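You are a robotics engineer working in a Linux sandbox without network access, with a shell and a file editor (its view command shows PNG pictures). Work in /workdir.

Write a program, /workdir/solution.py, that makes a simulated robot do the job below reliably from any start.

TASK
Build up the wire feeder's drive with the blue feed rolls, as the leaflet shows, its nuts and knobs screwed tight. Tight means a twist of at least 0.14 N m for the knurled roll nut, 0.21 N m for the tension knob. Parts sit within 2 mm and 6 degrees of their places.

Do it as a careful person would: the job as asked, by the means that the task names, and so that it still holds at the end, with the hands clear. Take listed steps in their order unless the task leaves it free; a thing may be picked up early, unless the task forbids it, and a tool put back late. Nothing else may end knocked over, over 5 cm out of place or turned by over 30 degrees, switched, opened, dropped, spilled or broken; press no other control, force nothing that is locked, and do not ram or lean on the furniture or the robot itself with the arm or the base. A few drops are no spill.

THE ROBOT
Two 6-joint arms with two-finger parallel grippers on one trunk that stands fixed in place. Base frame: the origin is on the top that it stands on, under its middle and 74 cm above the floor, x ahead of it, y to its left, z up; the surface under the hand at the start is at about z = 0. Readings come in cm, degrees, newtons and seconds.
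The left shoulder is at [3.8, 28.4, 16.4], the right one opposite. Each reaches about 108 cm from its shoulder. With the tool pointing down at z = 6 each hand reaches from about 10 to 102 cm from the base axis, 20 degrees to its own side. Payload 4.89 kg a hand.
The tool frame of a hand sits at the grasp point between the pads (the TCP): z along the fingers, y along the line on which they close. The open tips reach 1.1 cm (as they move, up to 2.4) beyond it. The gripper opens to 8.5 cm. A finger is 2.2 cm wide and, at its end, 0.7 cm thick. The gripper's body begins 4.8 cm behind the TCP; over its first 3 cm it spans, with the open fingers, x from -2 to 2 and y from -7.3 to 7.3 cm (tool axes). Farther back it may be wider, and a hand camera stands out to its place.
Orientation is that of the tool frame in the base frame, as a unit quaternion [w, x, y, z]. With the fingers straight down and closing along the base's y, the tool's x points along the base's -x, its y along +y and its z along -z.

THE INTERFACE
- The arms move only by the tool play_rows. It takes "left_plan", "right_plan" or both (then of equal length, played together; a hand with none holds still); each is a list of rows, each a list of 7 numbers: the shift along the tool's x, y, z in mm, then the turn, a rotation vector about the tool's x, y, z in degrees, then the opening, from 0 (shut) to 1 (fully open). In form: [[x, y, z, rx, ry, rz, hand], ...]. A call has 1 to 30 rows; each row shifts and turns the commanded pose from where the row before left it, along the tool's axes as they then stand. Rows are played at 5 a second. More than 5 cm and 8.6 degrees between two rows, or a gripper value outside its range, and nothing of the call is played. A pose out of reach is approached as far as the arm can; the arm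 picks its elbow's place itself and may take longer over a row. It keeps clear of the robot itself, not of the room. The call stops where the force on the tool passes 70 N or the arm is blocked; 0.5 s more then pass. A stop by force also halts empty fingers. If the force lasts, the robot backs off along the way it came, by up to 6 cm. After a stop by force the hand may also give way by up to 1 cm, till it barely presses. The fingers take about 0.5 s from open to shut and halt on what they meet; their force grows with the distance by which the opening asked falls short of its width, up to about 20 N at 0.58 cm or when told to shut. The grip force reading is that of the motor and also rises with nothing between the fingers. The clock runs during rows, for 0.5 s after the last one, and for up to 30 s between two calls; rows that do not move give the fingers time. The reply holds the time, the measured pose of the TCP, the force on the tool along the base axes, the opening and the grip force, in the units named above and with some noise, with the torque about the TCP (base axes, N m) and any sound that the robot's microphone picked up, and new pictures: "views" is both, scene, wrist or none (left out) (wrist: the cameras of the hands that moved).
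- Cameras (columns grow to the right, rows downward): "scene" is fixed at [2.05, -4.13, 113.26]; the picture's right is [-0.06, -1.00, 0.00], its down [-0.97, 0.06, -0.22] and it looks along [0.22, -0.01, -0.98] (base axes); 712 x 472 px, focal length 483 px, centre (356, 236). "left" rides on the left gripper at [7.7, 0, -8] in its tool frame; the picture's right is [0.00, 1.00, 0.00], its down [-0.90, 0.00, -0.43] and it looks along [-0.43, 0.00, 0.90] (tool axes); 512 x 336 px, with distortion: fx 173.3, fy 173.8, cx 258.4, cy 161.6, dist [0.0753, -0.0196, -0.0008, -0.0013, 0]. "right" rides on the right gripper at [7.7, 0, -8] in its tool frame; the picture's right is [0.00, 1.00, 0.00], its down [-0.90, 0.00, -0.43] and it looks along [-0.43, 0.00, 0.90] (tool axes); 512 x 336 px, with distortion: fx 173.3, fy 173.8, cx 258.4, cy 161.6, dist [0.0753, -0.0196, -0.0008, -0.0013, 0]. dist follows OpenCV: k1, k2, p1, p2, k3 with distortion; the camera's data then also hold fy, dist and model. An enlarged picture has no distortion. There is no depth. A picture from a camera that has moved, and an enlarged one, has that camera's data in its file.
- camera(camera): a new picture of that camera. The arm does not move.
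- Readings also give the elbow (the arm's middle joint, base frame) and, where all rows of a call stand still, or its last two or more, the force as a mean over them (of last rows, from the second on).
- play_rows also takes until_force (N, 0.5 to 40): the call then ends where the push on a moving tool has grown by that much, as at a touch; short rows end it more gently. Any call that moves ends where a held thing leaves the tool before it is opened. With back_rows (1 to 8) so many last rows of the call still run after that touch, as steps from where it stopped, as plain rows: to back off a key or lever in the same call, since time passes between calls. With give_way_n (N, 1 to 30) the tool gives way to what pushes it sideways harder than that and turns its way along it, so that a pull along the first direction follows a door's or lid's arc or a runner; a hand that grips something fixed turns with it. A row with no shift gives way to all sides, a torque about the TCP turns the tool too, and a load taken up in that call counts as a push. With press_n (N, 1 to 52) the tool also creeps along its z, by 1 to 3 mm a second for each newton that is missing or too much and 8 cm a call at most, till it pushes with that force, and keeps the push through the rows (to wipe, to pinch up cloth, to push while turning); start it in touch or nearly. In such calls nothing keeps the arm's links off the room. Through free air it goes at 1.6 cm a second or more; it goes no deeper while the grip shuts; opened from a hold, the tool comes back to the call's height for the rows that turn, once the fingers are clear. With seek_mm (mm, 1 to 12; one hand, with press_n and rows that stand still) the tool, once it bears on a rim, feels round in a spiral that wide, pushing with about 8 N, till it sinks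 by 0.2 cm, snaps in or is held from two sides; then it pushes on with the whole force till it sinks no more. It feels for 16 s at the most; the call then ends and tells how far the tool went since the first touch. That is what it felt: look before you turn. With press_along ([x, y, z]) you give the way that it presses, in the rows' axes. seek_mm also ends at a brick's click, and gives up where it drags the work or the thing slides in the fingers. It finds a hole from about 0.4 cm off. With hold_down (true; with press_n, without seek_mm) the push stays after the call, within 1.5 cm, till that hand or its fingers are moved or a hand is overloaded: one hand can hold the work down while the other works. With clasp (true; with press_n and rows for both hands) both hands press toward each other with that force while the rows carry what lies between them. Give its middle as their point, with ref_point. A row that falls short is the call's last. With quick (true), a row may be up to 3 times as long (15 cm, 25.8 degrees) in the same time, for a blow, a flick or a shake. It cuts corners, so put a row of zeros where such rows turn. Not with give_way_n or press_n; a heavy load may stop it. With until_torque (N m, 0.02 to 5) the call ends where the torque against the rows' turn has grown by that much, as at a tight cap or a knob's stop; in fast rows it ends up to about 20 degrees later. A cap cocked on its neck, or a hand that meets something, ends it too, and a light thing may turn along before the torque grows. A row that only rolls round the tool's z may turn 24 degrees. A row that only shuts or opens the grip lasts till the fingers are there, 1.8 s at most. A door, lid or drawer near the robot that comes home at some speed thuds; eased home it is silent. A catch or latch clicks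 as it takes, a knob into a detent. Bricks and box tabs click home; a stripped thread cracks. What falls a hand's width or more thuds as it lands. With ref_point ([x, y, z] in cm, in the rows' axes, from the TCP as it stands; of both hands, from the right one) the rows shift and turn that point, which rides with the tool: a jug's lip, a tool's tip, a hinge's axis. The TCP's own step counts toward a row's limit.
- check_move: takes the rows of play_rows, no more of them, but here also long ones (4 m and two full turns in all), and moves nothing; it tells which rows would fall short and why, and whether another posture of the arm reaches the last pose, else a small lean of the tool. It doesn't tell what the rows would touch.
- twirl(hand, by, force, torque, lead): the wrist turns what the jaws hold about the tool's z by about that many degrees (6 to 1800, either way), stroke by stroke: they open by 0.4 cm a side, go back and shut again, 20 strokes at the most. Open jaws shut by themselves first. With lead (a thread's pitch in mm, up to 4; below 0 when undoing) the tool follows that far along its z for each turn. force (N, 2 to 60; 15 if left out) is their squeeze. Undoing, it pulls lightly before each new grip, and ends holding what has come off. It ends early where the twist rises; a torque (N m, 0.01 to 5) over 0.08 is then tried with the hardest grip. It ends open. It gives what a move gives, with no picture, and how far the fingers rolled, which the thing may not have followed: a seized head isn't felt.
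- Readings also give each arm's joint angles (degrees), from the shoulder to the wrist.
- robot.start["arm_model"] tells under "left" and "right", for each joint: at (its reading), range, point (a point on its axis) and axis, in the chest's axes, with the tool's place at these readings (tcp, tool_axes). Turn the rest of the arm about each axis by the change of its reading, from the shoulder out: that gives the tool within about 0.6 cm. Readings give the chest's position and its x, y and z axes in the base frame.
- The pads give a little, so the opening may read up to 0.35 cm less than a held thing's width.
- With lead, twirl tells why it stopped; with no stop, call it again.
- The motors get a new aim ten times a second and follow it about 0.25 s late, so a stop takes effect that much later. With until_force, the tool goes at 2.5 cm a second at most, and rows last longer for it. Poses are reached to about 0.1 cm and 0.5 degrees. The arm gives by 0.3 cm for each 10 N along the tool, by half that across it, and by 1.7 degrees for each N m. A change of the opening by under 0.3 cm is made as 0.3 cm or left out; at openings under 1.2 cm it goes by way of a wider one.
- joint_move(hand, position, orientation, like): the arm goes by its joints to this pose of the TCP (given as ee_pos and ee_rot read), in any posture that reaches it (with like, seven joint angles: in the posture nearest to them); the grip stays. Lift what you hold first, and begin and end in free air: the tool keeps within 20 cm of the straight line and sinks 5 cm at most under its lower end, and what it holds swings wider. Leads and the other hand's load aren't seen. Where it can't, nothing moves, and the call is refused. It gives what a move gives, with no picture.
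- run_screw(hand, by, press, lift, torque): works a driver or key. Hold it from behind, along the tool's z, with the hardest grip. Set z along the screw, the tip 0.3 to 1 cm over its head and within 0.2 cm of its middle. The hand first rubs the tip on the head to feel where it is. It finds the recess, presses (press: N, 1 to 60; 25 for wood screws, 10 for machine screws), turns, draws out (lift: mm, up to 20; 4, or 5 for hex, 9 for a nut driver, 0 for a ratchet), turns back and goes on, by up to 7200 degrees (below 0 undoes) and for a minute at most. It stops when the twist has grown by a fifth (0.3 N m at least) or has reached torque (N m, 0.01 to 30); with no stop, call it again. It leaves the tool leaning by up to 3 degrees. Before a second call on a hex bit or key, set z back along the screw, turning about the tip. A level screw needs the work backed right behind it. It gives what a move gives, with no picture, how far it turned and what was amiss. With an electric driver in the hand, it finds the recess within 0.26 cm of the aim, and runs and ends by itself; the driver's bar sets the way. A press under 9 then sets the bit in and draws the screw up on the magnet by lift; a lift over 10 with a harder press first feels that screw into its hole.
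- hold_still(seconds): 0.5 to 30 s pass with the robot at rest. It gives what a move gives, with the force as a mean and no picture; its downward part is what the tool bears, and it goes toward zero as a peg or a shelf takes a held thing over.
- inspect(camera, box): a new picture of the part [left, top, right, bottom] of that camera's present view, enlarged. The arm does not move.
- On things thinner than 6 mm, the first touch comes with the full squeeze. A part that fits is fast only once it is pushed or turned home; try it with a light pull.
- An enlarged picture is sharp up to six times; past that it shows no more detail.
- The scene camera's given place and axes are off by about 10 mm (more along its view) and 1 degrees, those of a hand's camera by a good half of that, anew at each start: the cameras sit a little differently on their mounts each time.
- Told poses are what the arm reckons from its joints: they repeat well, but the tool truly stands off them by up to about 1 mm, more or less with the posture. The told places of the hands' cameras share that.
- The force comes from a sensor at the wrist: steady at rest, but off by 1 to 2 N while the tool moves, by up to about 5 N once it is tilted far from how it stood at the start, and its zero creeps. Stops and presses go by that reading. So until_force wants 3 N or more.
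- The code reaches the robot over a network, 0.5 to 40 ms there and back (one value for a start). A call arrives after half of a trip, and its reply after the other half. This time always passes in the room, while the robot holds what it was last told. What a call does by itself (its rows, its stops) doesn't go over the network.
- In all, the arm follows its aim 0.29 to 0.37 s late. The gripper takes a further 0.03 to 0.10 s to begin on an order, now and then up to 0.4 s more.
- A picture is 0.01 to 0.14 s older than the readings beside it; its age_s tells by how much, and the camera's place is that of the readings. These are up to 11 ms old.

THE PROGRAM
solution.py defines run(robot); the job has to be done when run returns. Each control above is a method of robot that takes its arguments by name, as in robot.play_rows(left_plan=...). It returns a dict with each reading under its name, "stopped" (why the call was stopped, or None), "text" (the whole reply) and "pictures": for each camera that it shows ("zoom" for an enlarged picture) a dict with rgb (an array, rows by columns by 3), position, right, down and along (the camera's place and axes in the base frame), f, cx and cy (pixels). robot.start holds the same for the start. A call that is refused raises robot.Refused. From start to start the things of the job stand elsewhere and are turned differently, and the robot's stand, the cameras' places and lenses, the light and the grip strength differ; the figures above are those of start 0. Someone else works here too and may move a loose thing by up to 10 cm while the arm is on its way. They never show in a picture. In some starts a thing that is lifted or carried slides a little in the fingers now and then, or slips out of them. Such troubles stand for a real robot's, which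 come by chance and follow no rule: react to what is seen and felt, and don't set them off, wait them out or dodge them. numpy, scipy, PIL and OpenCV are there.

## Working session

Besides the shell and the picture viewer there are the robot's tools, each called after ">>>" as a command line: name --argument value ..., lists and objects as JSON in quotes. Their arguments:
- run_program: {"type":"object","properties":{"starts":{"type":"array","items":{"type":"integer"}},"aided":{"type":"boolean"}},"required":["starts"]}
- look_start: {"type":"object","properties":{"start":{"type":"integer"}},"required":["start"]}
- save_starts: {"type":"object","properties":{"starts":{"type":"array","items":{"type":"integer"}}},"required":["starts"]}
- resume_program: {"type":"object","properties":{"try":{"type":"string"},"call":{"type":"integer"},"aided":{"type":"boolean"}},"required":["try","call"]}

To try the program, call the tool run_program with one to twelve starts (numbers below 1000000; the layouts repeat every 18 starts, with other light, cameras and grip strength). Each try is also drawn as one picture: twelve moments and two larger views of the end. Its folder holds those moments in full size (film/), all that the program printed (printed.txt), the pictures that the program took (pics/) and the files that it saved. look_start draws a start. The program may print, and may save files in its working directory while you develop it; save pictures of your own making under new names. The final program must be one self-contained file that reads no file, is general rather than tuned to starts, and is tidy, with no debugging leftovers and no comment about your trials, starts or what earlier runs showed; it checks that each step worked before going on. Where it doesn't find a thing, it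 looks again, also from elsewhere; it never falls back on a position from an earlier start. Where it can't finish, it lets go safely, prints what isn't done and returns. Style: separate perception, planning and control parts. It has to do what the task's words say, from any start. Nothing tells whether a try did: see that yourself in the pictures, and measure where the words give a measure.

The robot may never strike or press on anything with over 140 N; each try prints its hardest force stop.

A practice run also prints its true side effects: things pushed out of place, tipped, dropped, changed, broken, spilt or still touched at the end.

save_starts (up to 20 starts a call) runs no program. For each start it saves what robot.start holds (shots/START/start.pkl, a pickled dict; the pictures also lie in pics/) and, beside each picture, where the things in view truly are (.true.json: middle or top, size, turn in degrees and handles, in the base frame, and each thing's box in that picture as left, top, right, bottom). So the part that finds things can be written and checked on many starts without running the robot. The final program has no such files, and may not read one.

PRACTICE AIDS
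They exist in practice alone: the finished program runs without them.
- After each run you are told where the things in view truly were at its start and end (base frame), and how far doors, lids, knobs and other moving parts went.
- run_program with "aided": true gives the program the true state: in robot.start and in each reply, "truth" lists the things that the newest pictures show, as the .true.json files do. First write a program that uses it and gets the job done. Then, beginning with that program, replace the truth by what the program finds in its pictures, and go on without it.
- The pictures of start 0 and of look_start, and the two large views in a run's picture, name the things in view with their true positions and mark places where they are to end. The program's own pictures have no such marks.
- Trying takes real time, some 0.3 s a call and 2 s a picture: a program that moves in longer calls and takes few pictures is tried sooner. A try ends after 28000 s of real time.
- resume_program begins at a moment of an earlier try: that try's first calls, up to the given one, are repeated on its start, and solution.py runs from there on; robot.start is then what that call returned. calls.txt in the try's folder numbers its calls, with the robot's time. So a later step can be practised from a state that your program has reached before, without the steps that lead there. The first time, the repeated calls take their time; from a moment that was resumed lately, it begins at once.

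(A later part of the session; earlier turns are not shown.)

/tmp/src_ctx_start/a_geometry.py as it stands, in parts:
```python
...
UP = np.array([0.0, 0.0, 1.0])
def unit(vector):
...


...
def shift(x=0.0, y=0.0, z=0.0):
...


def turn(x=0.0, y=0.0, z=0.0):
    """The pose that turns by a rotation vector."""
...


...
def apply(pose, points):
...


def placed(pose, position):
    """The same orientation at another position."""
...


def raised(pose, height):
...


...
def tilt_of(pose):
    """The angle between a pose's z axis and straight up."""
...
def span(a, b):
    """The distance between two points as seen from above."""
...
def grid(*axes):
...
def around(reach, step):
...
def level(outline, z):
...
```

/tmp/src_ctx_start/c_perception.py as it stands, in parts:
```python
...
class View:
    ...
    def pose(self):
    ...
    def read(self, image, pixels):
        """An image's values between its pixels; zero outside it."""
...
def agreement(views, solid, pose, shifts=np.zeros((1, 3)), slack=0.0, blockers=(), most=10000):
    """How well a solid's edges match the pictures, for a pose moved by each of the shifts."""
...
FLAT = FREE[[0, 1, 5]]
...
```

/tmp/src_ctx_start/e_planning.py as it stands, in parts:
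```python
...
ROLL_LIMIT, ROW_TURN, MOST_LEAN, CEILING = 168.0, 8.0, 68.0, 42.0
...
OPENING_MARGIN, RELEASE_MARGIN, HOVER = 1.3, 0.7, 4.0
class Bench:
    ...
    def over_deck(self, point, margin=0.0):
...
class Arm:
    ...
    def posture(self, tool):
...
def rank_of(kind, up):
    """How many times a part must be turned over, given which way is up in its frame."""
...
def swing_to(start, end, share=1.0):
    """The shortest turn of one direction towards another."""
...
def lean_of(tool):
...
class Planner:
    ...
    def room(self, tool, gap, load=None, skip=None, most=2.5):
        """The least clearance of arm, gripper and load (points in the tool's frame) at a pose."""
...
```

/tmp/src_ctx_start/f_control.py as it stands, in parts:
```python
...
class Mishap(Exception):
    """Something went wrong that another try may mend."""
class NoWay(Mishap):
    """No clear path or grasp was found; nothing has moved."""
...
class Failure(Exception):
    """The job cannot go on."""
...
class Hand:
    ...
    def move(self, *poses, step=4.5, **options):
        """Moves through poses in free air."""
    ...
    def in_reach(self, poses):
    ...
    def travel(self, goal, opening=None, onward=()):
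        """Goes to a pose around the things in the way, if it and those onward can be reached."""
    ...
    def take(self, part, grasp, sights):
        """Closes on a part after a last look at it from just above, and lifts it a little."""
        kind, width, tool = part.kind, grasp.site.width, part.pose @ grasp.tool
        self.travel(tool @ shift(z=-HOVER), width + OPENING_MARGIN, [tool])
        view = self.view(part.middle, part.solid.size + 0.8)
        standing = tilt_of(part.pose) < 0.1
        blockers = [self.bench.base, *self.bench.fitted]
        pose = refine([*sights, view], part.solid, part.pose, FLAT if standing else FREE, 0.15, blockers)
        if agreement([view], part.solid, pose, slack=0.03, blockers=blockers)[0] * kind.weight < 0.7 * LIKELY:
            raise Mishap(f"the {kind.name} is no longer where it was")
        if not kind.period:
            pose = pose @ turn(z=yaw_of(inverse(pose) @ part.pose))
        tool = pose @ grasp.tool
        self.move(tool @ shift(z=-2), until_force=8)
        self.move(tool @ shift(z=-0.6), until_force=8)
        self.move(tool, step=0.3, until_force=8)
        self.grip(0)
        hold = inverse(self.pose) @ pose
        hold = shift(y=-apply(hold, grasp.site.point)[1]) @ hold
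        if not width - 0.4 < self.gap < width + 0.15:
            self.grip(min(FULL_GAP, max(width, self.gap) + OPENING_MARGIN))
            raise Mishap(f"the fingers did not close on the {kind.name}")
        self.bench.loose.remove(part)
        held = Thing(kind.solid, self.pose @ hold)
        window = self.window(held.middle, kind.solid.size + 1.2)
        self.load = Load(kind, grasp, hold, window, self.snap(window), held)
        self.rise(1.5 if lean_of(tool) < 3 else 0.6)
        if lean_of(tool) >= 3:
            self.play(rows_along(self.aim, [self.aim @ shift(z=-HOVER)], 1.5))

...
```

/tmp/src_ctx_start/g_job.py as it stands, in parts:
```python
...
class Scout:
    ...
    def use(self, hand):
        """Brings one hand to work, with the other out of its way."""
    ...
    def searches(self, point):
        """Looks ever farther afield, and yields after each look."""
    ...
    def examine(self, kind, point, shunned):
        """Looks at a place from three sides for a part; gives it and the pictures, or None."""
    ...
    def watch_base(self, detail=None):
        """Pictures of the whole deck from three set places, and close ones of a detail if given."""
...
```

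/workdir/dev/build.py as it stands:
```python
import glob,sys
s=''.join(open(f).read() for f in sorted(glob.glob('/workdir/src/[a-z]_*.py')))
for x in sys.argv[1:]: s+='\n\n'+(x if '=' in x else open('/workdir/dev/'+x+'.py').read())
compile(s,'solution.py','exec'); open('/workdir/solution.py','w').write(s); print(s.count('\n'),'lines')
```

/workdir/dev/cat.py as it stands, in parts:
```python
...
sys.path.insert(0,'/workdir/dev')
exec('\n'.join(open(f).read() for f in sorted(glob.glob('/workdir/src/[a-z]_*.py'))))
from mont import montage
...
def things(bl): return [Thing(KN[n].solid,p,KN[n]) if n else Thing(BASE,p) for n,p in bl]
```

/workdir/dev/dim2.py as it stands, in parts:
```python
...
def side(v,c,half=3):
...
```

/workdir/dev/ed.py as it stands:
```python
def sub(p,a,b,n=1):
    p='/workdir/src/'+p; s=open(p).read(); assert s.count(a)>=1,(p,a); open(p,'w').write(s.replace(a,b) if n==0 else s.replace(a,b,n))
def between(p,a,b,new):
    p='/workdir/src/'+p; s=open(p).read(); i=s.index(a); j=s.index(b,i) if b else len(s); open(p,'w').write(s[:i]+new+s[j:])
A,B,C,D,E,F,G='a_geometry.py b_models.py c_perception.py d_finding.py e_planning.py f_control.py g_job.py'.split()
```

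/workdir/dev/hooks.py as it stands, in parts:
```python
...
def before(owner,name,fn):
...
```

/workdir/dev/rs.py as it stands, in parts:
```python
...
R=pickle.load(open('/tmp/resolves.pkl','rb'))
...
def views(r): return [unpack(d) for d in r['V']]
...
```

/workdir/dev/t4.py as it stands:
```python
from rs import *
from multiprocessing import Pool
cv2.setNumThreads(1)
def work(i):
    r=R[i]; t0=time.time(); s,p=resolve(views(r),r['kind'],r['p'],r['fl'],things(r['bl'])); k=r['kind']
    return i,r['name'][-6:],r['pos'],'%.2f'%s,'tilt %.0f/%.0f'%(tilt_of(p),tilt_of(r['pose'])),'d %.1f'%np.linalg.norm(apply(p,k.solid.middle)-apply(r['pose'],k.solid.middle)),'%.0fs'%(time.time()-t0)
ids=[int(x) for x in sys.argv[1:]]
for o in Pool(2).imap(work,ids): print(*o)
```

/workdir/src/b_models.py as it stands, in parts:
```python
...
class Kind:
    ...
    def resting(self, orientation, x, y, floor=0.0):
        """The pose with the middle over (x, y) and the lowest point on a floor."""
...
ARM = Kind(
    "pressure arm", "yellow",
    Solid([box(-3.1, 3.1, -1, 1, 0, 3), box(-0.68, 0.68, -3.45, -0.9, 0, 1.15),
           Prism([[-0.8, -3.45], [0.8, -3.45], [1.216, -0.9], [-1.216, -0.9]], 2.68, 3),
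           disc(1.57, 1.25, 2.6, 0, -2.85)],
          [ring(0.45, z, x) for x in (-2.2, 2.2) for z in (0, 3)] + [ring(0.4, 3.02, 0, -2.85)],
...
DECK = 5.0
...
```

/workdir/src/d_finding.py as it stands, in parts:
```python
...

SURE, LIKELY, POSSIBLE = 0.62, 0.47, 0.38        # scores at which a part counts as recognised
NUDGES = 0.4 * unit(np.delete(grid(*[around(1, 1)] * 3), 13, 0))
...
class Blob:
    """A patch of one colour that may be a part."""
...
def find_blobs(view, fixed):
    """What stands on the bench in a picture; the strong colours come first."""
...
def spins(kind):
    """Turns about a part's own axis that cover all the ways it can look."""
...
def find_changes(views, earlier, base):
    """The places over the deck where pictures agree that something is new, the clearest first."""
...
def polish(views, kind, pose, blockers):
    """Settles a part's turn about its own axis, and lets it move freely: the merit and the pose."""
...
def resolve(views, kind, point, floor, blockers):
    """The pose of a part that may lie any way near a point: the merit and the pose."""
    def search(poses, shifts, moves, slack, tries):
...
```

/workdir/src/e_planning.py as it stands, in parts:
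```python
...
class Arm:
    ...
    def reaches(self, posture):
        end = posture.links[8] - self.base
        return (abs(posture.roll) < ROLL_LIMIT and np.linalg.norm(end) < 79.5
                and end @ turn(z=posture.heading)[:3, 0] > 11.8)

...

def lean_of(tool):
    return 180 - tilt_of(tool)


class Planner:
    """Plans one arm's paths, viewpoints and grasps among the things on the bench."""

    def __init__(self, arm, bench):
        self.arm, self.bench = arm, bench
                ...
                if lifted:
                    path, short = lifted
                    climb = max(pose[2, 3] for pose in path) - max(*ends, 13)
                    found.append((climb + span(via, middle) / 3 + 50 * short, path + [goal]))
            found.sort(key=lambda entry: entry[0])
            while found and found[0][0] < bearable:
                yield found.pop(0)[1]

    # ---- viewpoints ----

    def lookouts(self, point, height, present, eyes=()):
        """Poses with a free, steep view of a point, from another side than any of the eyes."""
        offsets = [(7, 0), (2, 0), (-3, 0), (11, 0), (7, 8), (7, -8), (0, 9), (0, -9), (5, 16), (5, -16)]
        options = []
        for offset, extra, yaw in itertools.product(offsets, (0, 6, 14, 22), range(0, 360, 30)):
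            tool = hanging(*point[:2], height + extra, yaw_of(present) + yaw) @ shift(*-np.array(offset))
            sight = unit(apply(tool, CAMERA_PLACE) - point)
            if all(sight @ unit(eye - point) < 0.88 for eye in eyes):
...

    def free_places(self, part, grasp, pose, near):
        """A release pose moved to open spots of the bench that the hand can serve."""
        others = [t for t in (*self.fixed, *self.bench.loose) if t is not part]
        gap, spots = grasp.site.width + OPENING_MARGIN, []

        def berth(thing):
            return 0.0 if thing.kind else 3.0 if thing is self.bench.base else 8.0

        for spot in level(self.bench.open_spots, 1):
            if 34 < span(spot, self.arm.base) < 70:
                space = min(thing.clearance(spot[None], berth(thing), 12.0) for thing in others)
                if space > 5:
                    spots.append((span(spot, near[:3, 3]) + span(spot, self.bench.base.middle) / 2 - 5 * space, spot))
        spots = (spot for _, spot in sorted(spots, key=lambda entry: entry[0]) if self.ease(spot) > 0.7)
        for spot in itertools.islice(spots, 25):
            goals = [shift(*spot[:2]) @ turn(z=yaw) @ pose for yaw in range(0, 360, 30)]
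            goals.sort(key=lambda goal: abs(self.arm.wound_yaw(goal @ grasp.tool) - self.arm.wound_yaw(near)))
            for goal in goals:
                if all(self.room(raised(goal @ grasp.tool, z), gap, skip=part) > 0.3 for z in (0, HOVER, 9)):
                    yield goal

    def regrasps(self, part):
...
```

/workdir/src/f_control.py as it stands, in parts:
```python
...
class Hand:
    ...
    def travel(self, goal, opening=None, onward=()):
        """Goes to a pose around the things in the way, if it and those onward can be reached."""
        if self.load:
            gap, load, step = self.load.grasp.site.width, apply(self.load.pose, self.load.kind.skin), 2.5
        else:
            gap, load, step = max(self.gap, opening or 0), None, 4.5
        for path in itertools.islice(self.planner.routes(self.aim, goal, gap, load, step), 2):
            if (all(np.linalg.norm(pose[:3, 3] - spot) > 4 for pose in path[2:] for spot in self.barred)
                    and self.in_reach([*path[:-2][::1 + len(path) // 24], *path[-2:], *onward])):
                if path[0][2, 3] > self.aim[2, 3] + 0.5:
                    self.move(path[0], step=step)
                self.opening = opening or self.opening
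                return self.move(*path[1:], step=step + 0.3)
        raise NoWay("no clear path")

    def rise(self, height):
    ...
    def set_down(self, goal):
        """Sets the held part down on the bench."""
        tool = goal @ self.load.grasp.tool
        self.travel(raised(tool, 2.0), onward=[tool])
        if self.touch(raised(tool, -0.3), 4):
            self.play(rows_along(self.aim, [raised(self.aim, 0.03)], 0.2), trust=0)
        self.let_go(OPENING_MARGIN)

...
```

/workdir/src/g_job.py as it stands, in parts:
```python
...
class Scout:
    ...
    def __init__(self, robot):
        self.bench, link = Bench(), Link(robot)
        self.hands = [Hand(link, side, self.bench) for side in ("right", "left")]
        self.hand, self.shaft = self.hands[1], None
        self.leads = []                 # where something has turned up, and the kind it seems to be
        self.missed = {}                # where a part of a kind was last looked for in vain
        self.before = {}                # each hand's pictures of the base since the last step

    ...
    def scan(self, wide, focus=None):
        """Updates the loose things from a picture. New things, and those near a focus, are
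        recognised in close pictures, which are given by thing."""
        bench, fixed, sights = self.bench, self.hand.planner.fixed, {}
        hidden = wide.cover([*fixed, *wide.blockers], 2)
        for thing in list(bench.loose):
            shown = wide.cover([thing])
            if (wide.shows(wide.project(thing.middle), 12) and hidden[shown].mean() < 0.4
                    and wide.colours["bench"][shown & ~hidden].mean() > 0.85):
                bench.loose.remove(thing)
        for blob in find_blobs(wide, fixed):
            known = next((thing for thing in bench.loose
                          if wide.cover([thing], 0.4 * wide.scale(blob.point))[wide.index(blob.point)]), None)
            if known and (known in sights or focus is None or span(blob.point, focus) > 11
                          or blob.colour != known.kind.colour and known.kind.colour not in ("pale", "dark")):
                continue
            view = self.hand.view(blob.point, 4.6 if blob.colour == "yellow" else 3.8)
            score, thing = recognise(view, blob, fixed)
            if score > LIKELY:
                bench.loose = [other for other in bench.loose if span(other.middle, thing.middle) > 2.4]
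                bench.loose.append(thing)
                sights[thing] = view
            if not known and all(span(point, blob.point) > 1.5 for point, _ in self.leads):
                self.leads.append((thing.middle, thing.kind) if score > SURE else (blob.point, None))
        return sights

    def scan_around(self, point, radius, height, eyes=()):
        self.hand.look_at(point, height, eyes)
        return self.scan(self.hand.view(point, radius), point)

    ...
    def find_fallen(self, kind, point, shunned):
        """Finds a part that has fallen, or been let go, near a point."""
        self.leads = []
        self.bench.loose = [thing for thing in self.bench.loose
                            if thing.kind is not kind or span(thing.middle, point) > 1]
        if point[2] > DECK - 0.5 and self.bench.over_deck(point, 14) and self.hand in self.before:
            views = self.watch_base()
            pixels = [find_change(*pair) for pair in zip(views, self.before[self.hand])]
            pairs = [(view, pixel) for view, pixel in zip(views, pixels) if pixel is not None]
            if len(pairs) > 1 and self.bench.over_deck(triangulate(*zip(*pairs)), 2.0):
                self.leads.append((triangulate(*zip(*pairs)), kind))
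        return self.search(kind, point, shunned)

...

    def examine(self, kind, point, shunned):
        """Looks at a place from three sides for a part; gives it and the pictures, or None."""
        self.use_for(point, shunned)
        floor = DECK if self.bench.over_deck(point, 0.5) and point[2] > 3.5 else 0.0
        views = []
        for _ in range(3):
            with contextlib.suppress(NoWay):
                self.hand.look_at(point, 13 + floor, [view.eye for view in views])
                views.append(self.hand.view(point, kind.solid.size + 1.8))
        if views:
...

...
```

View /workdir/out/a.png

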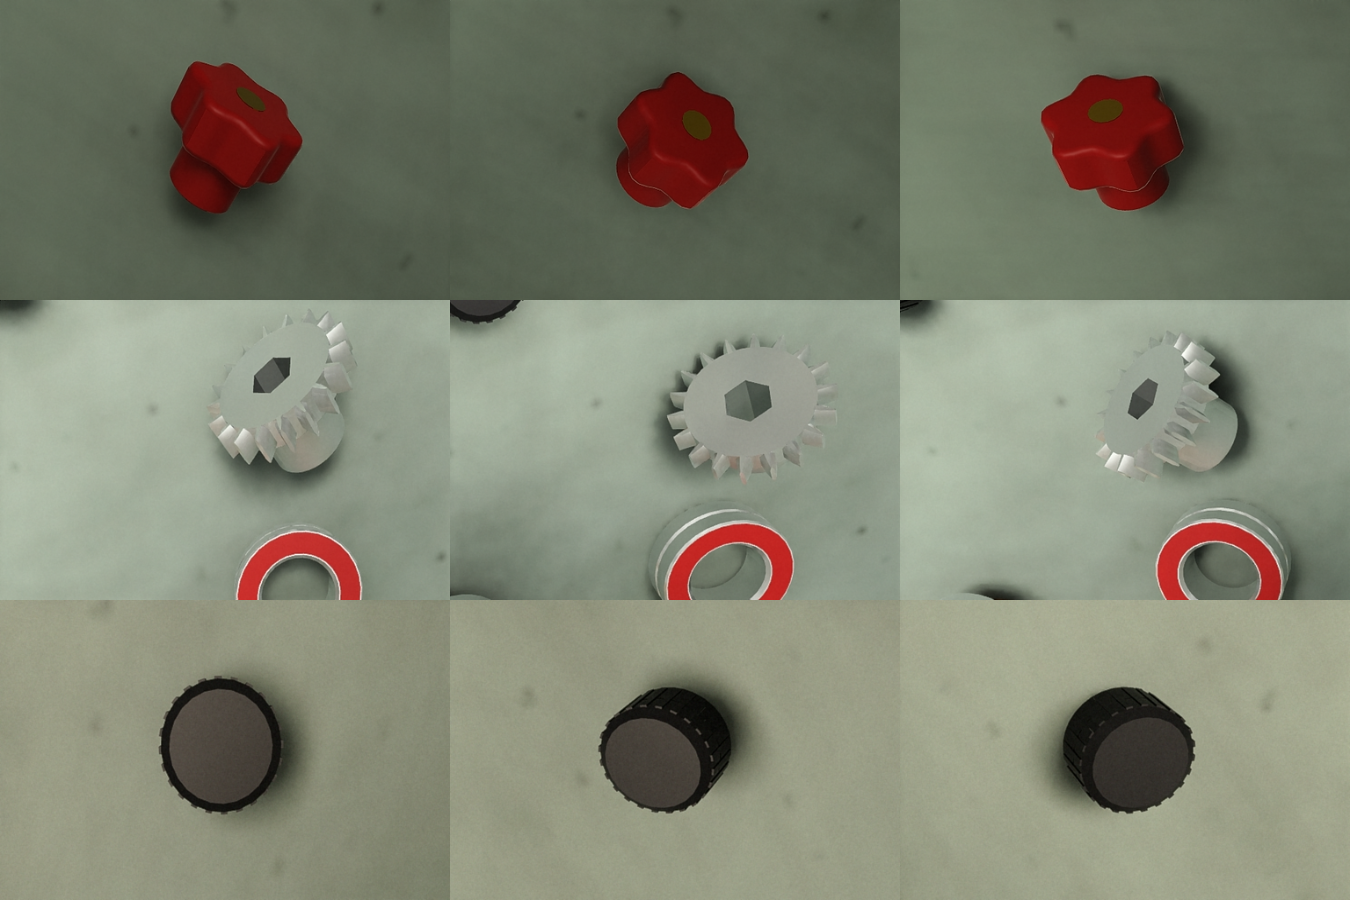

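```bash
cd /workdir; python3 - <<'E'
exec(open('dev/ed.py').read())
between(D,'    for lying in (spins(kind)','    if max(score for','''    rolled = {0, kind.period / 2 * kind.round}
    for ways in (spins(kind), *([turn(z=yaw) @ rest @ turn(z=spin) for yaw in range(0, 360, 10) for spin in rolled]
                                for rest in kind.rests)):
        fits += search([kind.resting(way, *point[:2], floor) for way in ways], shifts, FLAT, 0.08, 3)
''')
E
cd dev; time OMP_NUM_THREADS=1 python3 t4.py 19 20 32 88 14 6 12 74 77 76 240 253 100 103 104 204 207 75 86 188 281 291 306 218 145 112 176 180 2>&1 | paste - - -
```

```text
19 pinion True 0.47 tilt 123/123 d 0.0 8s	20 pinion False 0.04 tilt 97/99 d 1.3 8s	32 pinion False 0.42 tilt 123/111 d 2.6 8s
88 n knob False 0.61 tilt 66/33 d 0.9 7s	14 ll nut True 0.61 tilt 1/1 d 0.0 4s	6 ll nut True 0.61 tilt 1/1 d 0.0 5s
12 ll nut True 0.63 tilt 1/1 d 0.0 1s	74 ll nut True 0.66 tilt 177/177 d 0.0 1s	77 ll nut True 0.62 tilt 178/178 d 0.0 1s
76 ll nut True 0.58 tilt 1/1 d 0.0 4s	240 ll nut True 0.72 tilt 178/178 d 0.0 1s	253 ll nut True 0.71 tilt 178/178 d 0.0 1s
100 pinion True 0.47 tilt 123/123 d 0.0 8s	103 r gear True 0.45 tilt 132/130 d 0.0 9s	104 r gear True 0.50 tilt 131/130 d 0.1 9s
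204 pinion True 0.47 tilt 123/123 d 0.0 8s	207 r gear True 0.54 tilt 132/131 d 0.1 9s	75 ll nut True 0.44 tilt 89/89 d 0.0 4s
86 n knob True 0.63 tilt 66/66 d 0.0 4s	188 n knob True 0.59 tilt 65/65 d 0.0 8s	281 n knob True 0.60 tilt 90/90 d 0.0 8s
291 n knob True 0.61 tilt 88/88 d 0.0 7s	306  guide True 0.74 tilt 89/89 d 0.0 2s	218  guide False 0.18 tilt 87/89 d 0.0 13s
145 ll nut False 0.16 tilt 89/89 d 0.0 4s	112  guide False 0.16 tilt 73/73 d 0.0 9s	176 n knob False 0.12 tilt 68/69 d 1.1 8s
180 n knob False 0.06 tilt 64/112 d 2.1 8s		
real	1m27.329s
user	2m37.591s
sys	0m10.427s
```

```bash
cd /workdir/dev; cat > t5.py <<'E'
from rs import *
for i,j in ((20,19),(32,19),(19,19),(100,100),(103,103),(204,204)):
    r=R[i]; k=r['kind']; V=views(r); T=R[j]['pose']; m=apply(T,k.solid.middle)
    s,p=polish(V,k,T,things(r['bl'])); print(i,'true merit %.2f'%s,tilt_of(p),apply(p,k.solid.middle))
    shifts=level(grid(around(2.4, 0.2), around(2.4, 0.2)), 0)
    for slack,most in ((.08,90),(.08,200),(.05,200),(.12,200)):
        out=[]
        for yaw in range(0,360,10):
            for spin in (0,k.period/2):
                P=k.resting(turn(z=yaw)@k.rests[0]@turn(z=spin),*r['p'][:2]); sc=agreement(V,k.solid,P,shifts,slack,most=most); P=shift(*shifts[sc.argmax()])@P
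                out.append((sc.max(),np.linalg.norm(apply(P,k.solid.middle)-m)<.4 and P[:3,2]@T[:3,2]>.98))
        out.sort(reverse=True); print('  ',slack,most,[(round(float(a),2),int(b)) for a,b in out[:6]],[n for n,o in enumerate(out) if o[1]][:3])
E
python3 t5.py
```

```text
20 true merit 0.33 123.52168223934127 [23.57 28.65  1.39]
   0.08 90 [(0.18, 0), (0.17, 0), (0.17, 0), (0.16, 0), (0.16, 0), (0.16, 0)] [7]
   0.08 200 [(0.15, 0), (0.15, 0), (0.15, 0), (0.15, 0), (0.15, 0), (0.15, 0)] [11, 51]
   0.05 200 [(0.11, 1), (0.11, 0), (0.11, 0), (0.11, 0), (0.11, 0), (0.11, 0)] [0, 23]
   0.12 200 [(0.19, 0), (0.19, 0), (0.19, 0), (0.19, 0), (0.19, 0), (0.18, 0)] [31]
32 true merit 0.44 123.31269964327146 [23.52 28.66  1.43]
   0.08 90 [(0.17, 1), (0.16, 0), (0.16, 0), (0.16, 0), (0.15, 0), (0.15, 0)] [0, 37, 44]
   0.08 200 [(0.17, 1), (0.17, 0), (0.16, 0), (0.15, 0), (0.15, 0), (0.15, 0)] [0, 29, 31]
   0.05 200 [(0.14, 1), (0.12, 0), (0.12, 0), (0.12, 0), (0.11, 0), (0.11, 1)] [0, 5, 12]
   0.12 200 [(0.2, 0), (0.2, 0), (0.2, 0), (0.2, 0), (0.2, 0), (0.19, 0)] [13, 56, 59]
19 true merit 0.48 122.76375234969481 [23.56 28.65  1.42]
   0.08 90 [(0.24, 1), (0.18, 0), (0.17, 0), (0.16, 0), (0.15, 0), (0.15, 0)] [0, 27, 37]
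   0.08 200 [(0.23, 1), (0.18, 0), (0.16, 0), (0.14, 0), (0.14, 0), (0.14, 0)] [0, 33, 54]
   0.05 200 [(0.23, 1), (0.14, 0), (0.12, 0), (0.11, 0), (0.11, 0), (0.1, 1)] [0, 5, 50]
   0.12 200 [(0.22, 0), (0.2, 0), (0.19, 1), (0.19, 0), (0.18, 0), (0.18, 0)] [2]
100 true merit 0.46 123.00120028493818 [37.29 39.92  1.47]
   0.08 90 [(0.2, 1), (0.15, 0), (0.15, 0), (0.14, 1), (0.14, 0), (0.13, 0)] [0, 3, 7]
   0.08 200 [(0.22, 1), (0.15, 0), (0.13, 0), (0.13, 0), (0.13, 0), (0.12, 0)] [0, 6, 22]
   0.05 200 [(0.2, 1), (0.12, 1), (0.12, 0), (0.11, 0), (0.11, 0), (0.1, 0)] [0, 1, 7]
   0.12 200 [(0.18, 1), (0.17, 0), (0.16, 0), (0.16, 0), (0.15, 0), (0.15, 0)] [0, 35]
103 true merit 0.45 131.82908406595197 [25.72 23.21  1.58]
   0.08 90 [(0.26, 1), (0.22, 1), (0.17, 0), (0.17, 0), (0.16, 0), (0.15, 0)] [0, 1]
   0.08 200 [(0.25, 1), (0.22, 1), (0.18, 1), (0.16, 1), (0.16, 0), (0.15, 0)] [0, 1, 2]
   0.05 200 [(0.23, 1), (0.2, 1), (0.15, 1), (0.13, 0), (0.13, 0), (0.13, 1)] [0, 1, 2]
   0.12 200 [(0.27, 1), (0.24, 1), (0.21, 1), (0.19, 1), (0.18, 0), (0.17, 0)] [0, 1, 2]
204 true merit 0.46 123.05101164665433 [41.94 37.78  1.43]
   0.08 90 [(0.31, 1), (0.27, 1), (0.2, 0), (0.19, 0), (0.19, 0), (0.19, 0)] [0, 1, 12]
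   0.08 200 [(0.3, 1), (0.26, 1), (0.19, 0), (0.19, 0), (0.19, 0), (0.19, 0)] [0, 1, 6]
   0.05 200 [(0.26, 1), (0.23, 1), (0.14, 0), (0.14, 0), (0.14, 0), (0.14, 0)] [0, 1]
   0.12 200 [(0.31, 1), (0.28, 1), (0.25, 0), (0.25, 0), (0.25, 0), (0.25, 0)] [0, 1, 18]
```

```bash
cd /workdir; python3 - <<'E'
exec(open('dev/ed.py').read())
between(D,'    shifts, fits = level(grid(around(2.4','    if max(score for','''    shifts, fits = level(grid(around(2.4, 0.12), around(2.4, 0.12)), 0), []
    rolled = {0, kind.period / 2 * kind.round}
    for ways in (spins(kind), *([turn(z=yaw) @ rest @ turn(z=spin) for yaw in range(0, 360, 6) for spin in rolled]
                                for rest in kind.rests)):
        fits += search([kind.resting(way, *point[:2], floor) for way in ways], shifts, FLAT, 0.06, 4)
''')
E
cd dev; mkdir -p /tmp/snap && sed 's#/workdir/src/#/tmp/snap/#' cat.py > /dev/null; cat > t6.py <<'E'
from rs import *
cv2.setNumThreads(1)
ids=[20,32,88]+[r['i'] for r in R if r['pos'] and tilt_of(r['pose'])>10]+[r['i'] for r in R if not r['pos'] and (r['kind'] is not ARM or r['i']%4==0)]
for i in ids:
    r=R[i]; t0=time.time(); s,p=resolve(views(r),r['kind'],r['p'],r['fl'],things(r['bl'])); k=r['kind']
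    print(i,k.name.split()[-1],r['pos'],'%.2f'%s,'tilt %.0f/%.0f'%(tilt_of(p),tilt_of(r['pose'])),'d %.1f'%np.linalg.norm(apply(p,k.solid.middle)-apply(r['pose'],k.solid.middle)),'%.0fs'%(time.time()-t0),flush=True)
E
OMP_NUM_THREADS=1 nohup python3 t6.py > /tmp/t6.log 2>&1 &
sleep 45; cat /tmp/t6.log
```

```text
20 pinion False 0.35 tilt 124/99 d 1.6 14s
32 pinion False 0.44 tilt 123/111 d 2.6 14s
```

```bash
cd /workdir; python3 - <<'E'
exec(open('dev/ed.py').read())
# leads
sub(G,"        self.leads = []                 # where something has turned up, and the kind it seems to be\n","        self.leads = []                 # blobs that have turned up\n")
between(G,"            if not known and all(span(point, blob.point)","    def scan_around",'''                if not known:
                    self.leads.append(Blob(blob.colour, thing.middle, thing.kind if score > SURE else None))
        self.leads += find_blobs(wide, fixed + bench.loose)
        return sights

''')
between(G,"        if point[2] > DECK - 0.5 and self.bench.over_deck(point, 14)","    def examine",'''        if point[2] > DECK - 0.5 and self.bench.over_deck(point, 14):
            self.use(self.hand if self.hand in self.before else next(iter(self.before)))
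            places = find_changes(self.watch_base(), self.before[self.hand], self.bench.base)
            self.leads = [Blob(kind.colour, place, None if order else kind) for order, place in enumerate(places)]
        return self.search(kind, point, shunned)

    def search(self, kind, point, shunned):
        """Follows up what turns up around a point until a part is found, however it lies. The more
        doubtful a lead, the more looks are taken first."""
        def doubt(lead):
            if lead.kind:
                return 0 if lead.kind is kind else 6
            return 1 if lead.colour == kind.colour else 3 if {lead.colour, kind.colour} == {"pale", "dark"} else 5

        tried = []
        for looks, _ in enumerate(itertools.chain([None], self.searches(point))):
            for lead in sorted(self.leads, key=lambda lead: (doubt(lead), span(lead.point, point))):
                if doubt(lead) <= looks and all(np.linalg.norm(lead.point - other) > 1.5 for other in tried):
                    tried.append(lead.point)
                    found = self.examine(kind, lead.point, shunned)
                    if found:
                        return found
        raise Failure(f"no {kind.name} was found")

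''')
sub(G,"            if score > LIKELY:\n                part = Thing","            if score > POSSIBLE:\n                part = Thing")
sub(D,"0.62, 0.47, 0.38 ","0.62, 0.47, 0.32 ")
# take's last look
between(F,"        if agreement([view], part.solid, pose, slack=0.03","            raise Mishap(f\"the {kind.name} is no",'''        now, earlier = (agreement(views, part.solid, pose, slack=0.03, blockers=blockers)[0]
                        for views in ([view], sights))
        if now < 0.45 * earlier or np.linalg.norm(apply(pose, part.solid.middle) - part.middle) > 0.4:
''')
E
grep -n "no longer where it was" -B12 -A3 src/f_control.py | head -40; sed -i "s/after(None,'find_change',.*/after(None,'find_changes',lambda r,v,b,base:(log('  changes',r),DUMP.append(('change',[pack(x) for x in v],[pack(x) for x in b],base.pose,STATE['truth']))))/" dev/hooks.py; cat /tmp/t6.log | paste - - -
```

```text
196-
197-    def take(self, part, grasp, sights):
198-        """Closes on a part after a last look at it from just above, and lifts it a little."""
199-        kind, width, tool = part.kind, grasp.site.width, part.pose @ grasp.tool
200-        self.travel(tool @ shift(z=-HOVER), width + OPENING_MARGIN, [tool])
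201-        view = self.view(part.middle, part.solid.size + 0.8)
202-        standing = tilt_of(part.pose) < 0.1
203-        blockers = [self.bench.base, *self.bench.fitted]
204-        pose = refine([*sights, view], part.solid, part.pose, FLAT if standing else FREE, 0.15, blockers)
205-        now, earlier = (agreement(views, part.solid, pose, slack=0.03, blockers=blockers)[0]
206-                        for views in ([view], sights))
207-        if now < 0.45 * earlier or np.linalg.norm(apply(pose, part.solid.middle) - part.middle) > 0.4:
208:            raise Mishap(f"the {kind.name} is no longer where it was")
209-        if not kind.period:
210-            pose = pose @ turn(z=yaw_of(inverse(pose) @ part.pose))
211-        tool = pose @ grasp.tool
20 pinion False 0.35 tilt 124/99 d 1.6 14s	32 pinion False 0.44 tilt 123/111 d 2.6 14s	88 knob False 0.61 tilt 66/33 d 0.9 16s
19 pinion True 0.47 tilt 123/123 d 0.0 14s	61 guide True 0.73 tilt 90/91 d 0.0 5s	62 guide True 0.72 tilt 90/90 d 0.0 5s
63 guide True 0.74 tilt 90/90 d 0.0 5s	64 guide True 0.73 tilt 90/90 d 0.0 5s	65 guide True 0.74 tilt 90/90 d 0.0 5s
66 guide True 0.74 tilt 90/90 d 0.0 5s	67 guide True 0.77 tilt 90/90 d 0.0 5s	
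```

```bash
cd /workdir; python3 - <<'E'
exec(open('dev/ed.py').read())
sub(F,'''        raise NoWay("no clear path")
''','''        if lean_of(self.aim) < 5:
            raise NoWay("no clear path")
        for path in self.planner.ways_upright(self.aim, gap, load):
            if self.in_reach(path):
                self.move(*path, step=step)
                return self.travel(goal, opening, onward)
        raise NoWay("no clear path")
''')
sub(F,"self.travel(tool @ shift(z=-HOVER), width + OPENING_MARGIN, [tool])","self.travel(tool @ shift(z=-HOVER), width + OPENING_MARGIN, [tool, *retreat(tool)])")
sub(F,"self.travel(raised(tool, 2.0), onward=[tool])","self.travel(raised(tool, 2.0), onward=[tool, *retreat(tool)])")
sub(E,'''def lean_of(tool):
    return 180 - tilt_of(tool)
''','''def lean_of(tool):
    return 180 - tilt_of(tool)


def retreat(tool):
    """The poses through which the tool leaves a grasp: back along the fingers, and up."""
    return [tool @ shift(z=-HOVER), raised(tool @ shift(z=-HOVER), 3.0)]
''')
sub(E,'''    # ---- viewpoints ----
''','''    def ways_upright(self, start, gap, load):
        """Clear paths on which a leaning tool comes upright as it rises."""
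        outwards = unit((start[:3, 3] - self.arm.base) * [1, 1, 0])
        for up, out in itertools.product((4, 8, 14), (0, 6, -6, 12)):
            path = [placed(swing_to(start[:3, 2], -UP, share) @ start,
                           start[:3, 3] + share ** 0.5 * up * UP + share * out * outwards)
                    for share in np.linspace(0.1, 1, 10)]
            if all(self.room(pose, gap, load) > 0.3 for pose in path[1:]):
                yield path

    # ---- viewpoints ----
''')
sub(E,'''                if all(self.room(raised(goal @ grasp.tool, z), gap, skip=part) > 0.3 for z in (0, HOVER, 9)):
                    yield goal
''','''                tool = goal @ grasp.tool
                if (all(self.room(pose, gap, skip=part) > 0.3 for pose in (tool, *retreat(tool), raised(tool, 9)))
                        and self.can_right(part, goal)):
                    yield goal
''')
sub(E,'''    def free_places(self''','''    def can_right(self, part, pose):
        """Whether the tool could lean over to the top end of a part that was laid on its side."""
        if rank_of(part.kind, pose[2, :3]) != 1:
            return True
        top = unit(pose[:3, 2] * [1, 1, 0])
        tool = shift(*apply(pose, part.solid.middle)[:2], 3.0)
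        along, across = -unit(1.2 * top + UP), np.cross(UP, top)
        for closing in (across, -across):
            tool[:3, :3] = np.c_[np.cross(closing, along), closing, along]
            if all(self.room(stage, 5.0, skip=part) > 0.3 for stage in (tool, *retreat(tool))):
                return True
        return False

    def free_places(self''')
sub(E,'''        return (abs(posture.roll) < ROLL_LIMIT and np.linalg.norm(end) < 79.5
                and end @ turn(z=posture.heading)[:3, 0] > 11.8)''','''        return (abs(posture.roll) < ROLL_LIMIT and np.linalg.norm(end) < 79.5
                and end @ turn(z=posture.heading)[:3, 0] > (11.8 if end[2] > 9 else 14.0))''')
E
python3 dev/build.py hooks "DROPMODE='deck';SEED=None;CHANCE=1;TILTS=[0];ONLY=[]" drops; cat /tmp/t6.log | tail -n +12 | paste - - - 
```

```text
2306 lines
68 guide True 0.76 tilt 88/92 d 0.0 5s	69 guide True 0.79 tilt 90/90 d 0.0 5s	70 guide True 0.74 tilt 90/90 d 0.0 5s
71 guide True 0.75 tilt 90/90 d 0.0 5s	74 nut True 0.66 tilt 177/177 d 0.0 4s	
```

>>> run_program --starts '[1,2]' --aided true

```text
start 1: the program ran to its end; ended at 2564 s after 1886 calls; force stops 0; side effects: none; picture: runs/036_start1/film.png
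truly, at the start (base frame, cm): drive pinion middle [37.0, 44.5, 1.2], turned 77.0 degrees; brass wire guide middle [23.0, -16.6, 2.0], turned 103.0 degrees; blue feed roll middle [41.4, 23.1, 0.7], turned -77.0 degrees; pressure arm middle [43.2, -3.5, 1.5], turned -34.0 degrees; blue feed roll middle [14.1, -25.1, 0.7], turned 76.0 degrees; pressure arm middle [32.7, -25.0, 1.5], turned -96.0 degrees; knurled roll nut middle [20.8, 45.8, 0.9], turned 164.0 degrees; tension knob middle [44.0, 46.3, 1.3], turned 77.0 degrees; knurled roll nut middle [56.8, -12.8, 0.9], turned -73.0 degrees; tension knob middle [50.3, -30.7, 1.3], turned -103.0 degrees; feeder leaflet middle [61.5, 17.2, 13.3], turned -89.0 degrees; red feed roll middle [33.5, 37.5, 0.7], turned -90.0 degrees; red feed roll middle [33.5, -17.5, 0.7], turned -90.0 degrees
truly, at the end (base frame, cm): 
drive pinion: released
carrier gear: released
carrier gear: released
brass wire guide: released
blue feed roll: released
blue feed roll: released
knurled roll nut: released
knurled roll nut: released
pressure arm: released
pressure arm: released
tension knob: released
tension knob: released
The drive is built up.

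start 2: the program ran to its end; ended at 2164 s after 1588 calls; force stops 0; side effects: none; picture: runs/036_start2/film.png
truly, at the start (base frame, cm): drive pinion middle [18.5, -10.7, 1.2], turned -44.0 degrees; brass wire guide middle [32.8, -19.4, 2.0], turned 86.0 degrees; carrier gear middle [42.1, 2.0, 1.3], turned 12.0 degrees; blue feed roll middle [34.6, 19.9, 0.7], turned 105.0 degrees; pressure arm middle [29.6, 43.9, 1.5], turned 141.0 degrees; carrier gear middle [48.8, -38.2, 1.3], turned 21.0 degrees; blue feed roll middle [12.6, -22.9, 0.7], turned -7.0 degrees; pressure arm middle [42.3, -18.5, 1.5], turned 130.0 degrees; knurled roll nut middle [20.8, 18.2, 0.9], turned -24.0 degrees; tension knob middle [58.9, 21.4, 1.3], turned 11.0 degrees; knurled roll nut middle [7.8, -15.8, 0.9], turned -26.0 degrees; tension knob middle [41.5, -35.0, 1.3], turned 88.0 degrees; feeder leaflet middle [59.8, -5.5, 13.3], turned -84.0 degrees; red feed roll middle [33.5, -27.5, 0.7], turned -90.0 degrees; red feed roll middle [33.5, 27.5, 0.7], turned -90.0 degrees
truly, at the end (base frame, cm): drive pinion middle [26.5, 0.0, 6.2], turned -31.0 degrees; brass wire guide middle [31.0, 0.0, 7.0], turned 90.0 degrees; carrier gear middle [29.0, 3.4, 6.3], turned 6.0 degrees; blue feed roll middle [29.0, 3.4, 6.9], turned 125.0 degrees; pressure arm middle [33.8, -3.4, 6.5], turned -90.0 degrees; carrier gear middle [29.0, -3.4, 6.3], turned 26.0 degrees; blue feed roll middle [29.0, -3.4, 6.9], turned 32.0 degrees; pressure arm middle [33.8, 3.4, 6.5], turned -90.0 degrees; knurled roll nut middle [29.0, 3.4, 8.6], turned -20.0 degrees; tension knob middle [47.3, 7.0, 1.3], turned 173.0 degrees; knurled roll nut middle [29.0, -3.4, 8.6],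 turned -24.0 degrees; tension knob middle [35.5, 5.6, 9.2], turned -68.0 degrees; red feed roll middle [33.5, -27.5, 0.7], turned -90.0 degrees
drive pinion: released
carrier gear: released
carrier gear: released
brass wire guide: released
blue feed roll: released
blue feed roll: released
knurled roll nut: released
knurled roll nut: released
pressure arm: released
pressure arm: released
tension knob: released
tension knob: released
tension knob: no way to take it
tension knob: no way to take it
tension knob: no way to take it
tension knob: no way to take it
tension knob: no way to take it
tension knob: no way to take it
tension knob: no way to take it
tension knob: no way to take it
tension knob: no way to take it
tension knob: no way to take it
Stopped: the tension knob could not be fitted. Not fitted: tension knob.
```

```bash
cd /workdir; dev/dsum.sh 036 100 | cut -c1-520 | head -48
```

```text
## 036_start1 [c1885 t2564 cpu532] END
take t0 lean 0 site 0 cost 0; 
c144 DROP drive pinion at [26.55  9.95 12.91] tilt 0 -> ([28.6, 16.2, 6.2], 0); res 0.81 [28.71 16.16  6.23] tilt 1 | true d[ 0.11 -0.04  0.03] tilt 0; take t1 lean 0 site 1 cost 23; set tilt 0 lean 1; res 0.83 [30.03 -9.99  1.22] tilt 1 | true d[0.13 0.01 0.02] tilt 0; take t1 lean 1 site 0 cost 0; take t0 lean 0 site 0 cost 0; 
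c257 DROP carrier gear at [29.13 13.4  13.24] tilt 0 -> ([24.9, 13.4, 6.8], 11); res 0.78 [24.98 13.39  6.83] tilt 11 | true d[ 0.08 -0.01  0.03] tilt 11; take t11 lean 11 site 0 cost 0; take t0 lean 0 site 0 cost 0; take t0 lean 0 site 0 cost 0; take t0 lean 0 site 0 cost 0; take t0 lean 0 site 0 cost 0; 
c359 DROP carrier gear at [23.49 22.43 10.22] tilt 0 -> ([23.1, 27.1, 1.3], 0); res 0.77 [23.22 27.05  1.34] tilt 1 | true d[ 0.12 -0.05  0.04] tilt 0; take t1 lean 1 site 0 cost 0; take t0 lean 0 site 0 cost 0; 
c434 DROP brass wire guide at [31.07 10.   13.86] tilt 0 -> ([24.6, -13.2, 1.0], 90); res 0.68 [ 24.63 -13.25   1.03] tilt 89 | true d[ 0.03 -0.05  0.03] tilt 90; take t89 lean 45 site 1 cost 23; set tilt 180 lean 46; res 0.77 [ 27.1  -10.05   1.96] tilt 0; take t0 lean 0 site 0 cost 0; take t0 lean 0 site 0 cost 0; 
c557 DROP blue feed roll at [41.56 23.06  6.26] tilt 0 -> None; res 0.01 [38.32 18.87  6.61] tilt 90; res 0.77 [41.66 22.96  0.66] tilt 1; take t1 lean 1 site 0 cost 0; take t0 lean 0 site 0 cost 0; 
c655 DROP blue feed roll at [29.15  6.58 11.91] tilt 0 -> None; res 0.90 [27.06  1.94  5.72] tilt 1; take t1 lean 1 site 0 cost 80; take t0 lean 0 site 0 cost 0; 
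c752 DROP knurled roll nut at [34.69  0.74 12.02] tilt 0 -> None; res 0.25 [36.22 -2.96  0.9 ] tilt 176; res 0.60 [36.25 -3.07  0.87] tilt 1; take t1 lean 1 site 0 cost 0; res 0.54 [20.9  45.83  0.8 ] tilt 0; take t0 lean 33 site 0 cost 15; set tilt 2 lean 30; res 0.63 [38.97 52.97  0.81] tilt 0; take t0 lean 0 site 0 cost 0; 
c944 DROP knurled roll nut at [31.54 18.24 12.74] tilt 0 -> None; res 0.03 [31.38 19.92  6.25] tilt 93; res 0.60 [32.58 23.35  0.83] tilt 1; take t1 lean 1 site 0 cost 0; take t0 lean 0 site 1 cost 0; 
c1078 DROP pressure arm at [35.66 10.58 12.98] tilt 0 -> None; res 0.03 [36.94  2.57  7.97] tilt 77; res 0.02 [37.15  6.58  9.5 ] tilt 113; res 0.76 [49.18 12.48  1.48] tilt 179; take t179 lean 20 site 0 cost 12; set tilt 98 lean 62; res 0.67 [ 40.08 -11.42   2.17] tilt 90; take t90 lean 15 site 3 cost 24; set tilt 90 lean 18; res 0.73 [ 33.03 -10.02   3.09] tilt 90; take t90 lean 45 site 0 cost 8; set tilt 5 lean 40; res 0.81 [39.1  -9.96  1.49] tilt 1; take t1 lean 1 site 1 cost 0; take t0 lean 0 site 1 cost 0; 
c1283 DROP pressure arm at [35.61  3.83 13.27] tilt 0 -> None; res 0.05 [28.69 -1.15  4.83] tilt 83; res 0.08 [25.24 -2.02  1.37] tilt 2; res 0.83 [27.14 -5.52  1.48] tilt 179; take t179 lean 45 site 1 cost 28; set tilt 98 lean 37; res 0.70 [ 17.47 -19.35   3.11] tilt 90; take t90 lean 45 site 1 cost 16; set tilt 5 lean 40; res 0.78 [ 24.33 -25.07   1.49] tilt 0; take t0 lean 0 site 1 cost 0; take t0 lean 0 site 0 cost 0; 
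c1480 DROP tension knob at [35.58 15.61 13.48] tilt 0 -> None; res 0.04 [37.42 17.59  9.82] tilt 75; res 0.75 [44.58 27.47  1.23] tilt 179; take t179 lean 43 site 2 cost 31; set tilt 98 lean 38; res 0.63 [39.11 53.16  1.31] tilt 90; take t90 lean 43 site 1 cost 17; set tilt 8 lean 39; res 0.74 [39.12 53.35  1.16] tilt 0; take t0 lean 0 site 0 cost 0; take t0 lean 0 site 0 cost 0; 
c1701 DROP tension knob at [37.26 -0.12 12.64] tilt 0 -> None; res 0.70 [ 38.9  -17.53   1.23] tilt 179; take t179 lean 43 site 2 cost 31; set tilt 98 lean 38; res 0.49 [ 45.17 -25.     1.4 ] tilt 90; take t90 lean 43 site 1 cost 19; set tilt 8 lean 39; res 0.67 [ 45.21 -24.68   1.23] tilt 2; take t2 lean 2 site 0 cost 0; 
## 036_start2 [c1587 t2164 cpu432] END
take t0 lean 0 site 0 cost 0; 
c140 DROP drive pinion at [21.11 -7.1   9.76] tilt 0 -> ([17.9, -10.7, 1.2], 0); res 0.80 [ 17.94 -10.67   1.2 ] tilt 1 | true d[ 0.04  0.03 -0.  ] tilt 0; take t1 lean 1 site 0 cost 0; take t0 lean 0 site 0 cost 0; 
c215 DROP carrier gear at [29.05  3.46 13.31] tilt 0 -> ([32.0, 2.6, 6.9], 14); res 0.74 [32.05  2.59  6.88] tilt 13 | true d[ 0.05 -0.01 -0.02] tilt 14; take t13 lean 13 site 0 cost 0; take t0 lean 0 site 0 cost 0; 
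c311 DROP carrier gear at [31.25 -7.17 13.5 ] tilt 0 -> ([29.0, 3.4, 6.3], 0); res 0.06 [ 33.91 -11.54   6.1 ] tilt 120 | true d[-0.49  4.16  4.8 ] tilt 0; res 0.76 [ 34.4  -15.62   1.31] tilt 1 | true d[-0.    0.08  0.01] tilt 0; take t1 lean 1 site 0 cost 0; take t0 lean 0 site 0 cost 0; 
c396 DROP brass wire guide at [31.78 -7.22 13.04] tilt 0 -> ([32.3, -13.3, 2.0], 0); res 0.17 [ 32.77 -12.83   1.98] tilt 0 | true d[ 0.47  0.47 -0.02] tilt 0; res 0.84 [ 32.34 -13.21   1.96] tilt 1 | true d[ 0.04  0.09 -0.04] tilt 0; take t1 lean 1 site 0 cost 0; take t0 lean 0 site 0 cost 0; 
c480 DROP blue feed roll at [30.42  7.66 11.81] tilt 0 -> ([32.6, 13.9, 0.7], 0); res 0.09 [31.82 10.39  6.36] tilt 90 | true d[-0.78 -3.51  5.66] tilt 0; res 0.79 [32.6  14.03  0.73] tilt 1 | true d[0.   0.13 0.03] tilt 0; take t1 lean 1 site 0 cost 0; take t0 lean 0 site 0 cost 0; 
c578 DROP blue feed roll at [24.9  -8.2  11.04] tilt 0 -> ([20.2, -11.3, 0.7], 0); res 0.04 [22.64 -9.22  5.02] tilt 74 | true d[2.44 2.08 4.32] tilt 0; res 0.77 [ 20.23 -11.23   0.7 ] tilt 1 | true d[0.03 0.07 0.  ] tilt 0; take t1 lean 1 site 0 cost 0; take t0 lean 0 site 0 cost 0; 
c661 DROP knurled roll nut at [29.05  3.45 11.91] tilt 0 -> ([26.1, 8.9, 5.9], 0); res 0.67 [26.09  8.93  5.83] tilt 1 | true d[-0.01  0.03 -0.07] tilt 0; take t1 lean 1 site 0 cost 80; take t0 lean 0 site 0 cost 0; 
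c796 DROP knurled roll nut at [29.05 -3.29 11.94] tilt 0 -> ([29.0, 3.4, 8.6], 0); res 0.68 [ 8.41 -6.98  0.83] tilt 1 | true d[ 0.01  0.12 -0.07] tilt 0; take t1 lean 11 site 0 cost 8; take t1 lean 11 site 0 cost 12; take t1 lean 11 site 0 cost 13; set tilt 0 lean 10; res 0.69 [12.   17.12  0.86] tilt 1 | true d[-0.    0.12 -0.04] tilt 0; take t1 lean 1 site 0 cost 0; take t0 lean 0 site 0 cost 0; 
c975 DROP pressure arm at [37.96 -3.   13.35] tilt 0 -> ([39.8, -2.5, 1.8], 5); res 0.73 [39.81 -2.42  1.75] tilt 4 | true d[ 0.01  0.08 -0.05] tilt 5; take t4 lean 4 site 0 cost 0; take t0 lean 5 site 0 cost 0; set tilt 0 lean 5; res 0.76 [42.   41.11  1.45] tilt 0 | true d[-0.    0.11 -0.05] tilt 0; take t0 lean 0 site 1 cost 0; 
c1090 DROP pressure arm at [35.44 -6.16 12.97] tilt 0 -> ([34.5, 2.4, 9.8], 10); res 0.69 [34.53  2.43  9.74] tilt 10 | true d[ 0.03  0.03 -0.06] tilt 10; take t10 lean 10 site 1 cost 0; take t0 lean 0 site 0 cost 0; 
c1186 DROP tension knob at [ 38.24 -12.38  10.16] tilt 0 -> ([37.2, -23.0, 1.3], 65); res 0.65 [ 37.23 -22.94   1.26] tilt 66 | true d[ 0.03  0.06 -0.04] tilt 65; take t66 lean 33 site 1 cost 18; set tilt 4 lean 30; res 0.69 [ 42.04 -45.93   1.25] tilt 2 | true d[ 0.04  0.07 -0.05] tilt 0; take t2 lean 2 site 0 cost 0; take t0 lean 15 site 0 cost 0; set tilt 0 lean 15; res 0.69 [50.95 34.9   1.2 ] tilt 1 | true d[ 0.05 -0.   -0.1 ] tilt 0; take t1 lean 1 site 0 cost 0; 
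c1407 DROP tension knob at [38.03  1.23 13.51] tilt 0 -> ([35.5, 5.6, 9.2], 0); res 0.76 [47.33  7.11  1.25] tilt 177 | true d[ 0.03  0.11 -0.05] tilt 180; 
c1433 MISHAP NoWay no way to take it [39.11 11.44 13.03] gap 8.51; res 0.74 [47.4   7.09  1.2 ] tilt 177 | true d[ 0.1   0.09 -0.1 ] tilt 180; 
c1452 MISHAP NoWay no way to take it [40.48  1.28 13.  ] gap 8.51; res 0.74 [47.37  7.1   1.24] tilt 178 | true d[ 0.07  0.1  -0.06] tilt 180; 
c1466 MISHAP NoWay no way to take it [40.55  1.3  13.01] gap 8.51; res 0.75 [47.31  7.09  1.25] tilt 179 | true d[ 0.01  0.09 -0.05] tilt 180; 
c1485 MISHAP NoWay no way to take it [44.28 15.57 13.01] gap 8.51; res 0.78 [47.34  7.11  1.22] tilt 178 | true d[ 0.04  0.11 -0.08] tilt 180; 
c1499 MISHAP NoWay no way to take it [44.25 15.61 12.96] gap 8.51; res 0.76 [47.36  7.1   1.25] tilt 178 | true d[ 0.06  0.1  -0.05] tilt 180; 
c1518 MISHAP NoWay no way to take it [40.38  1.41 12.99] gap 8.51; res 0.76 [47.38  7.11  1.24] tilt 178 | true d[ 0.08  0.11 -0.06] tilt 180; 
c1532 MISHAP NoWay no way to take it [40.48  1.29 13.04] gap 8.51; res 0.75 [47.31  7.1   1.25] tilt 179 | true d[ 0.01  0.1  -0.05] tilt 180; 
c1551 MISHAP NoWay no way to take it [44.35 15.57 13.02] gap 8.51; res 0.77 [47.32  7.1   1.23] tilt 179 | true d[ 0.02  0.1  -0.07] tilt 180; 
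c1565 MISHAP NoWay no way to take it [44.25 15.6  12.97] gap 8.51; res 0.73 [47.39  7.1   1.24] tilt 177 | true d[ 0.09  0.1  -0.06] tilt 180; 
c1584 MISHAP NoWay no way to take it [40.42  1.31 12.98] gap 8.51; FINAL bad 1 | pinion -1, r gear 6, r gear -4,  guide, d roll, d roll, ll nut, ll nut, re arm; 
```

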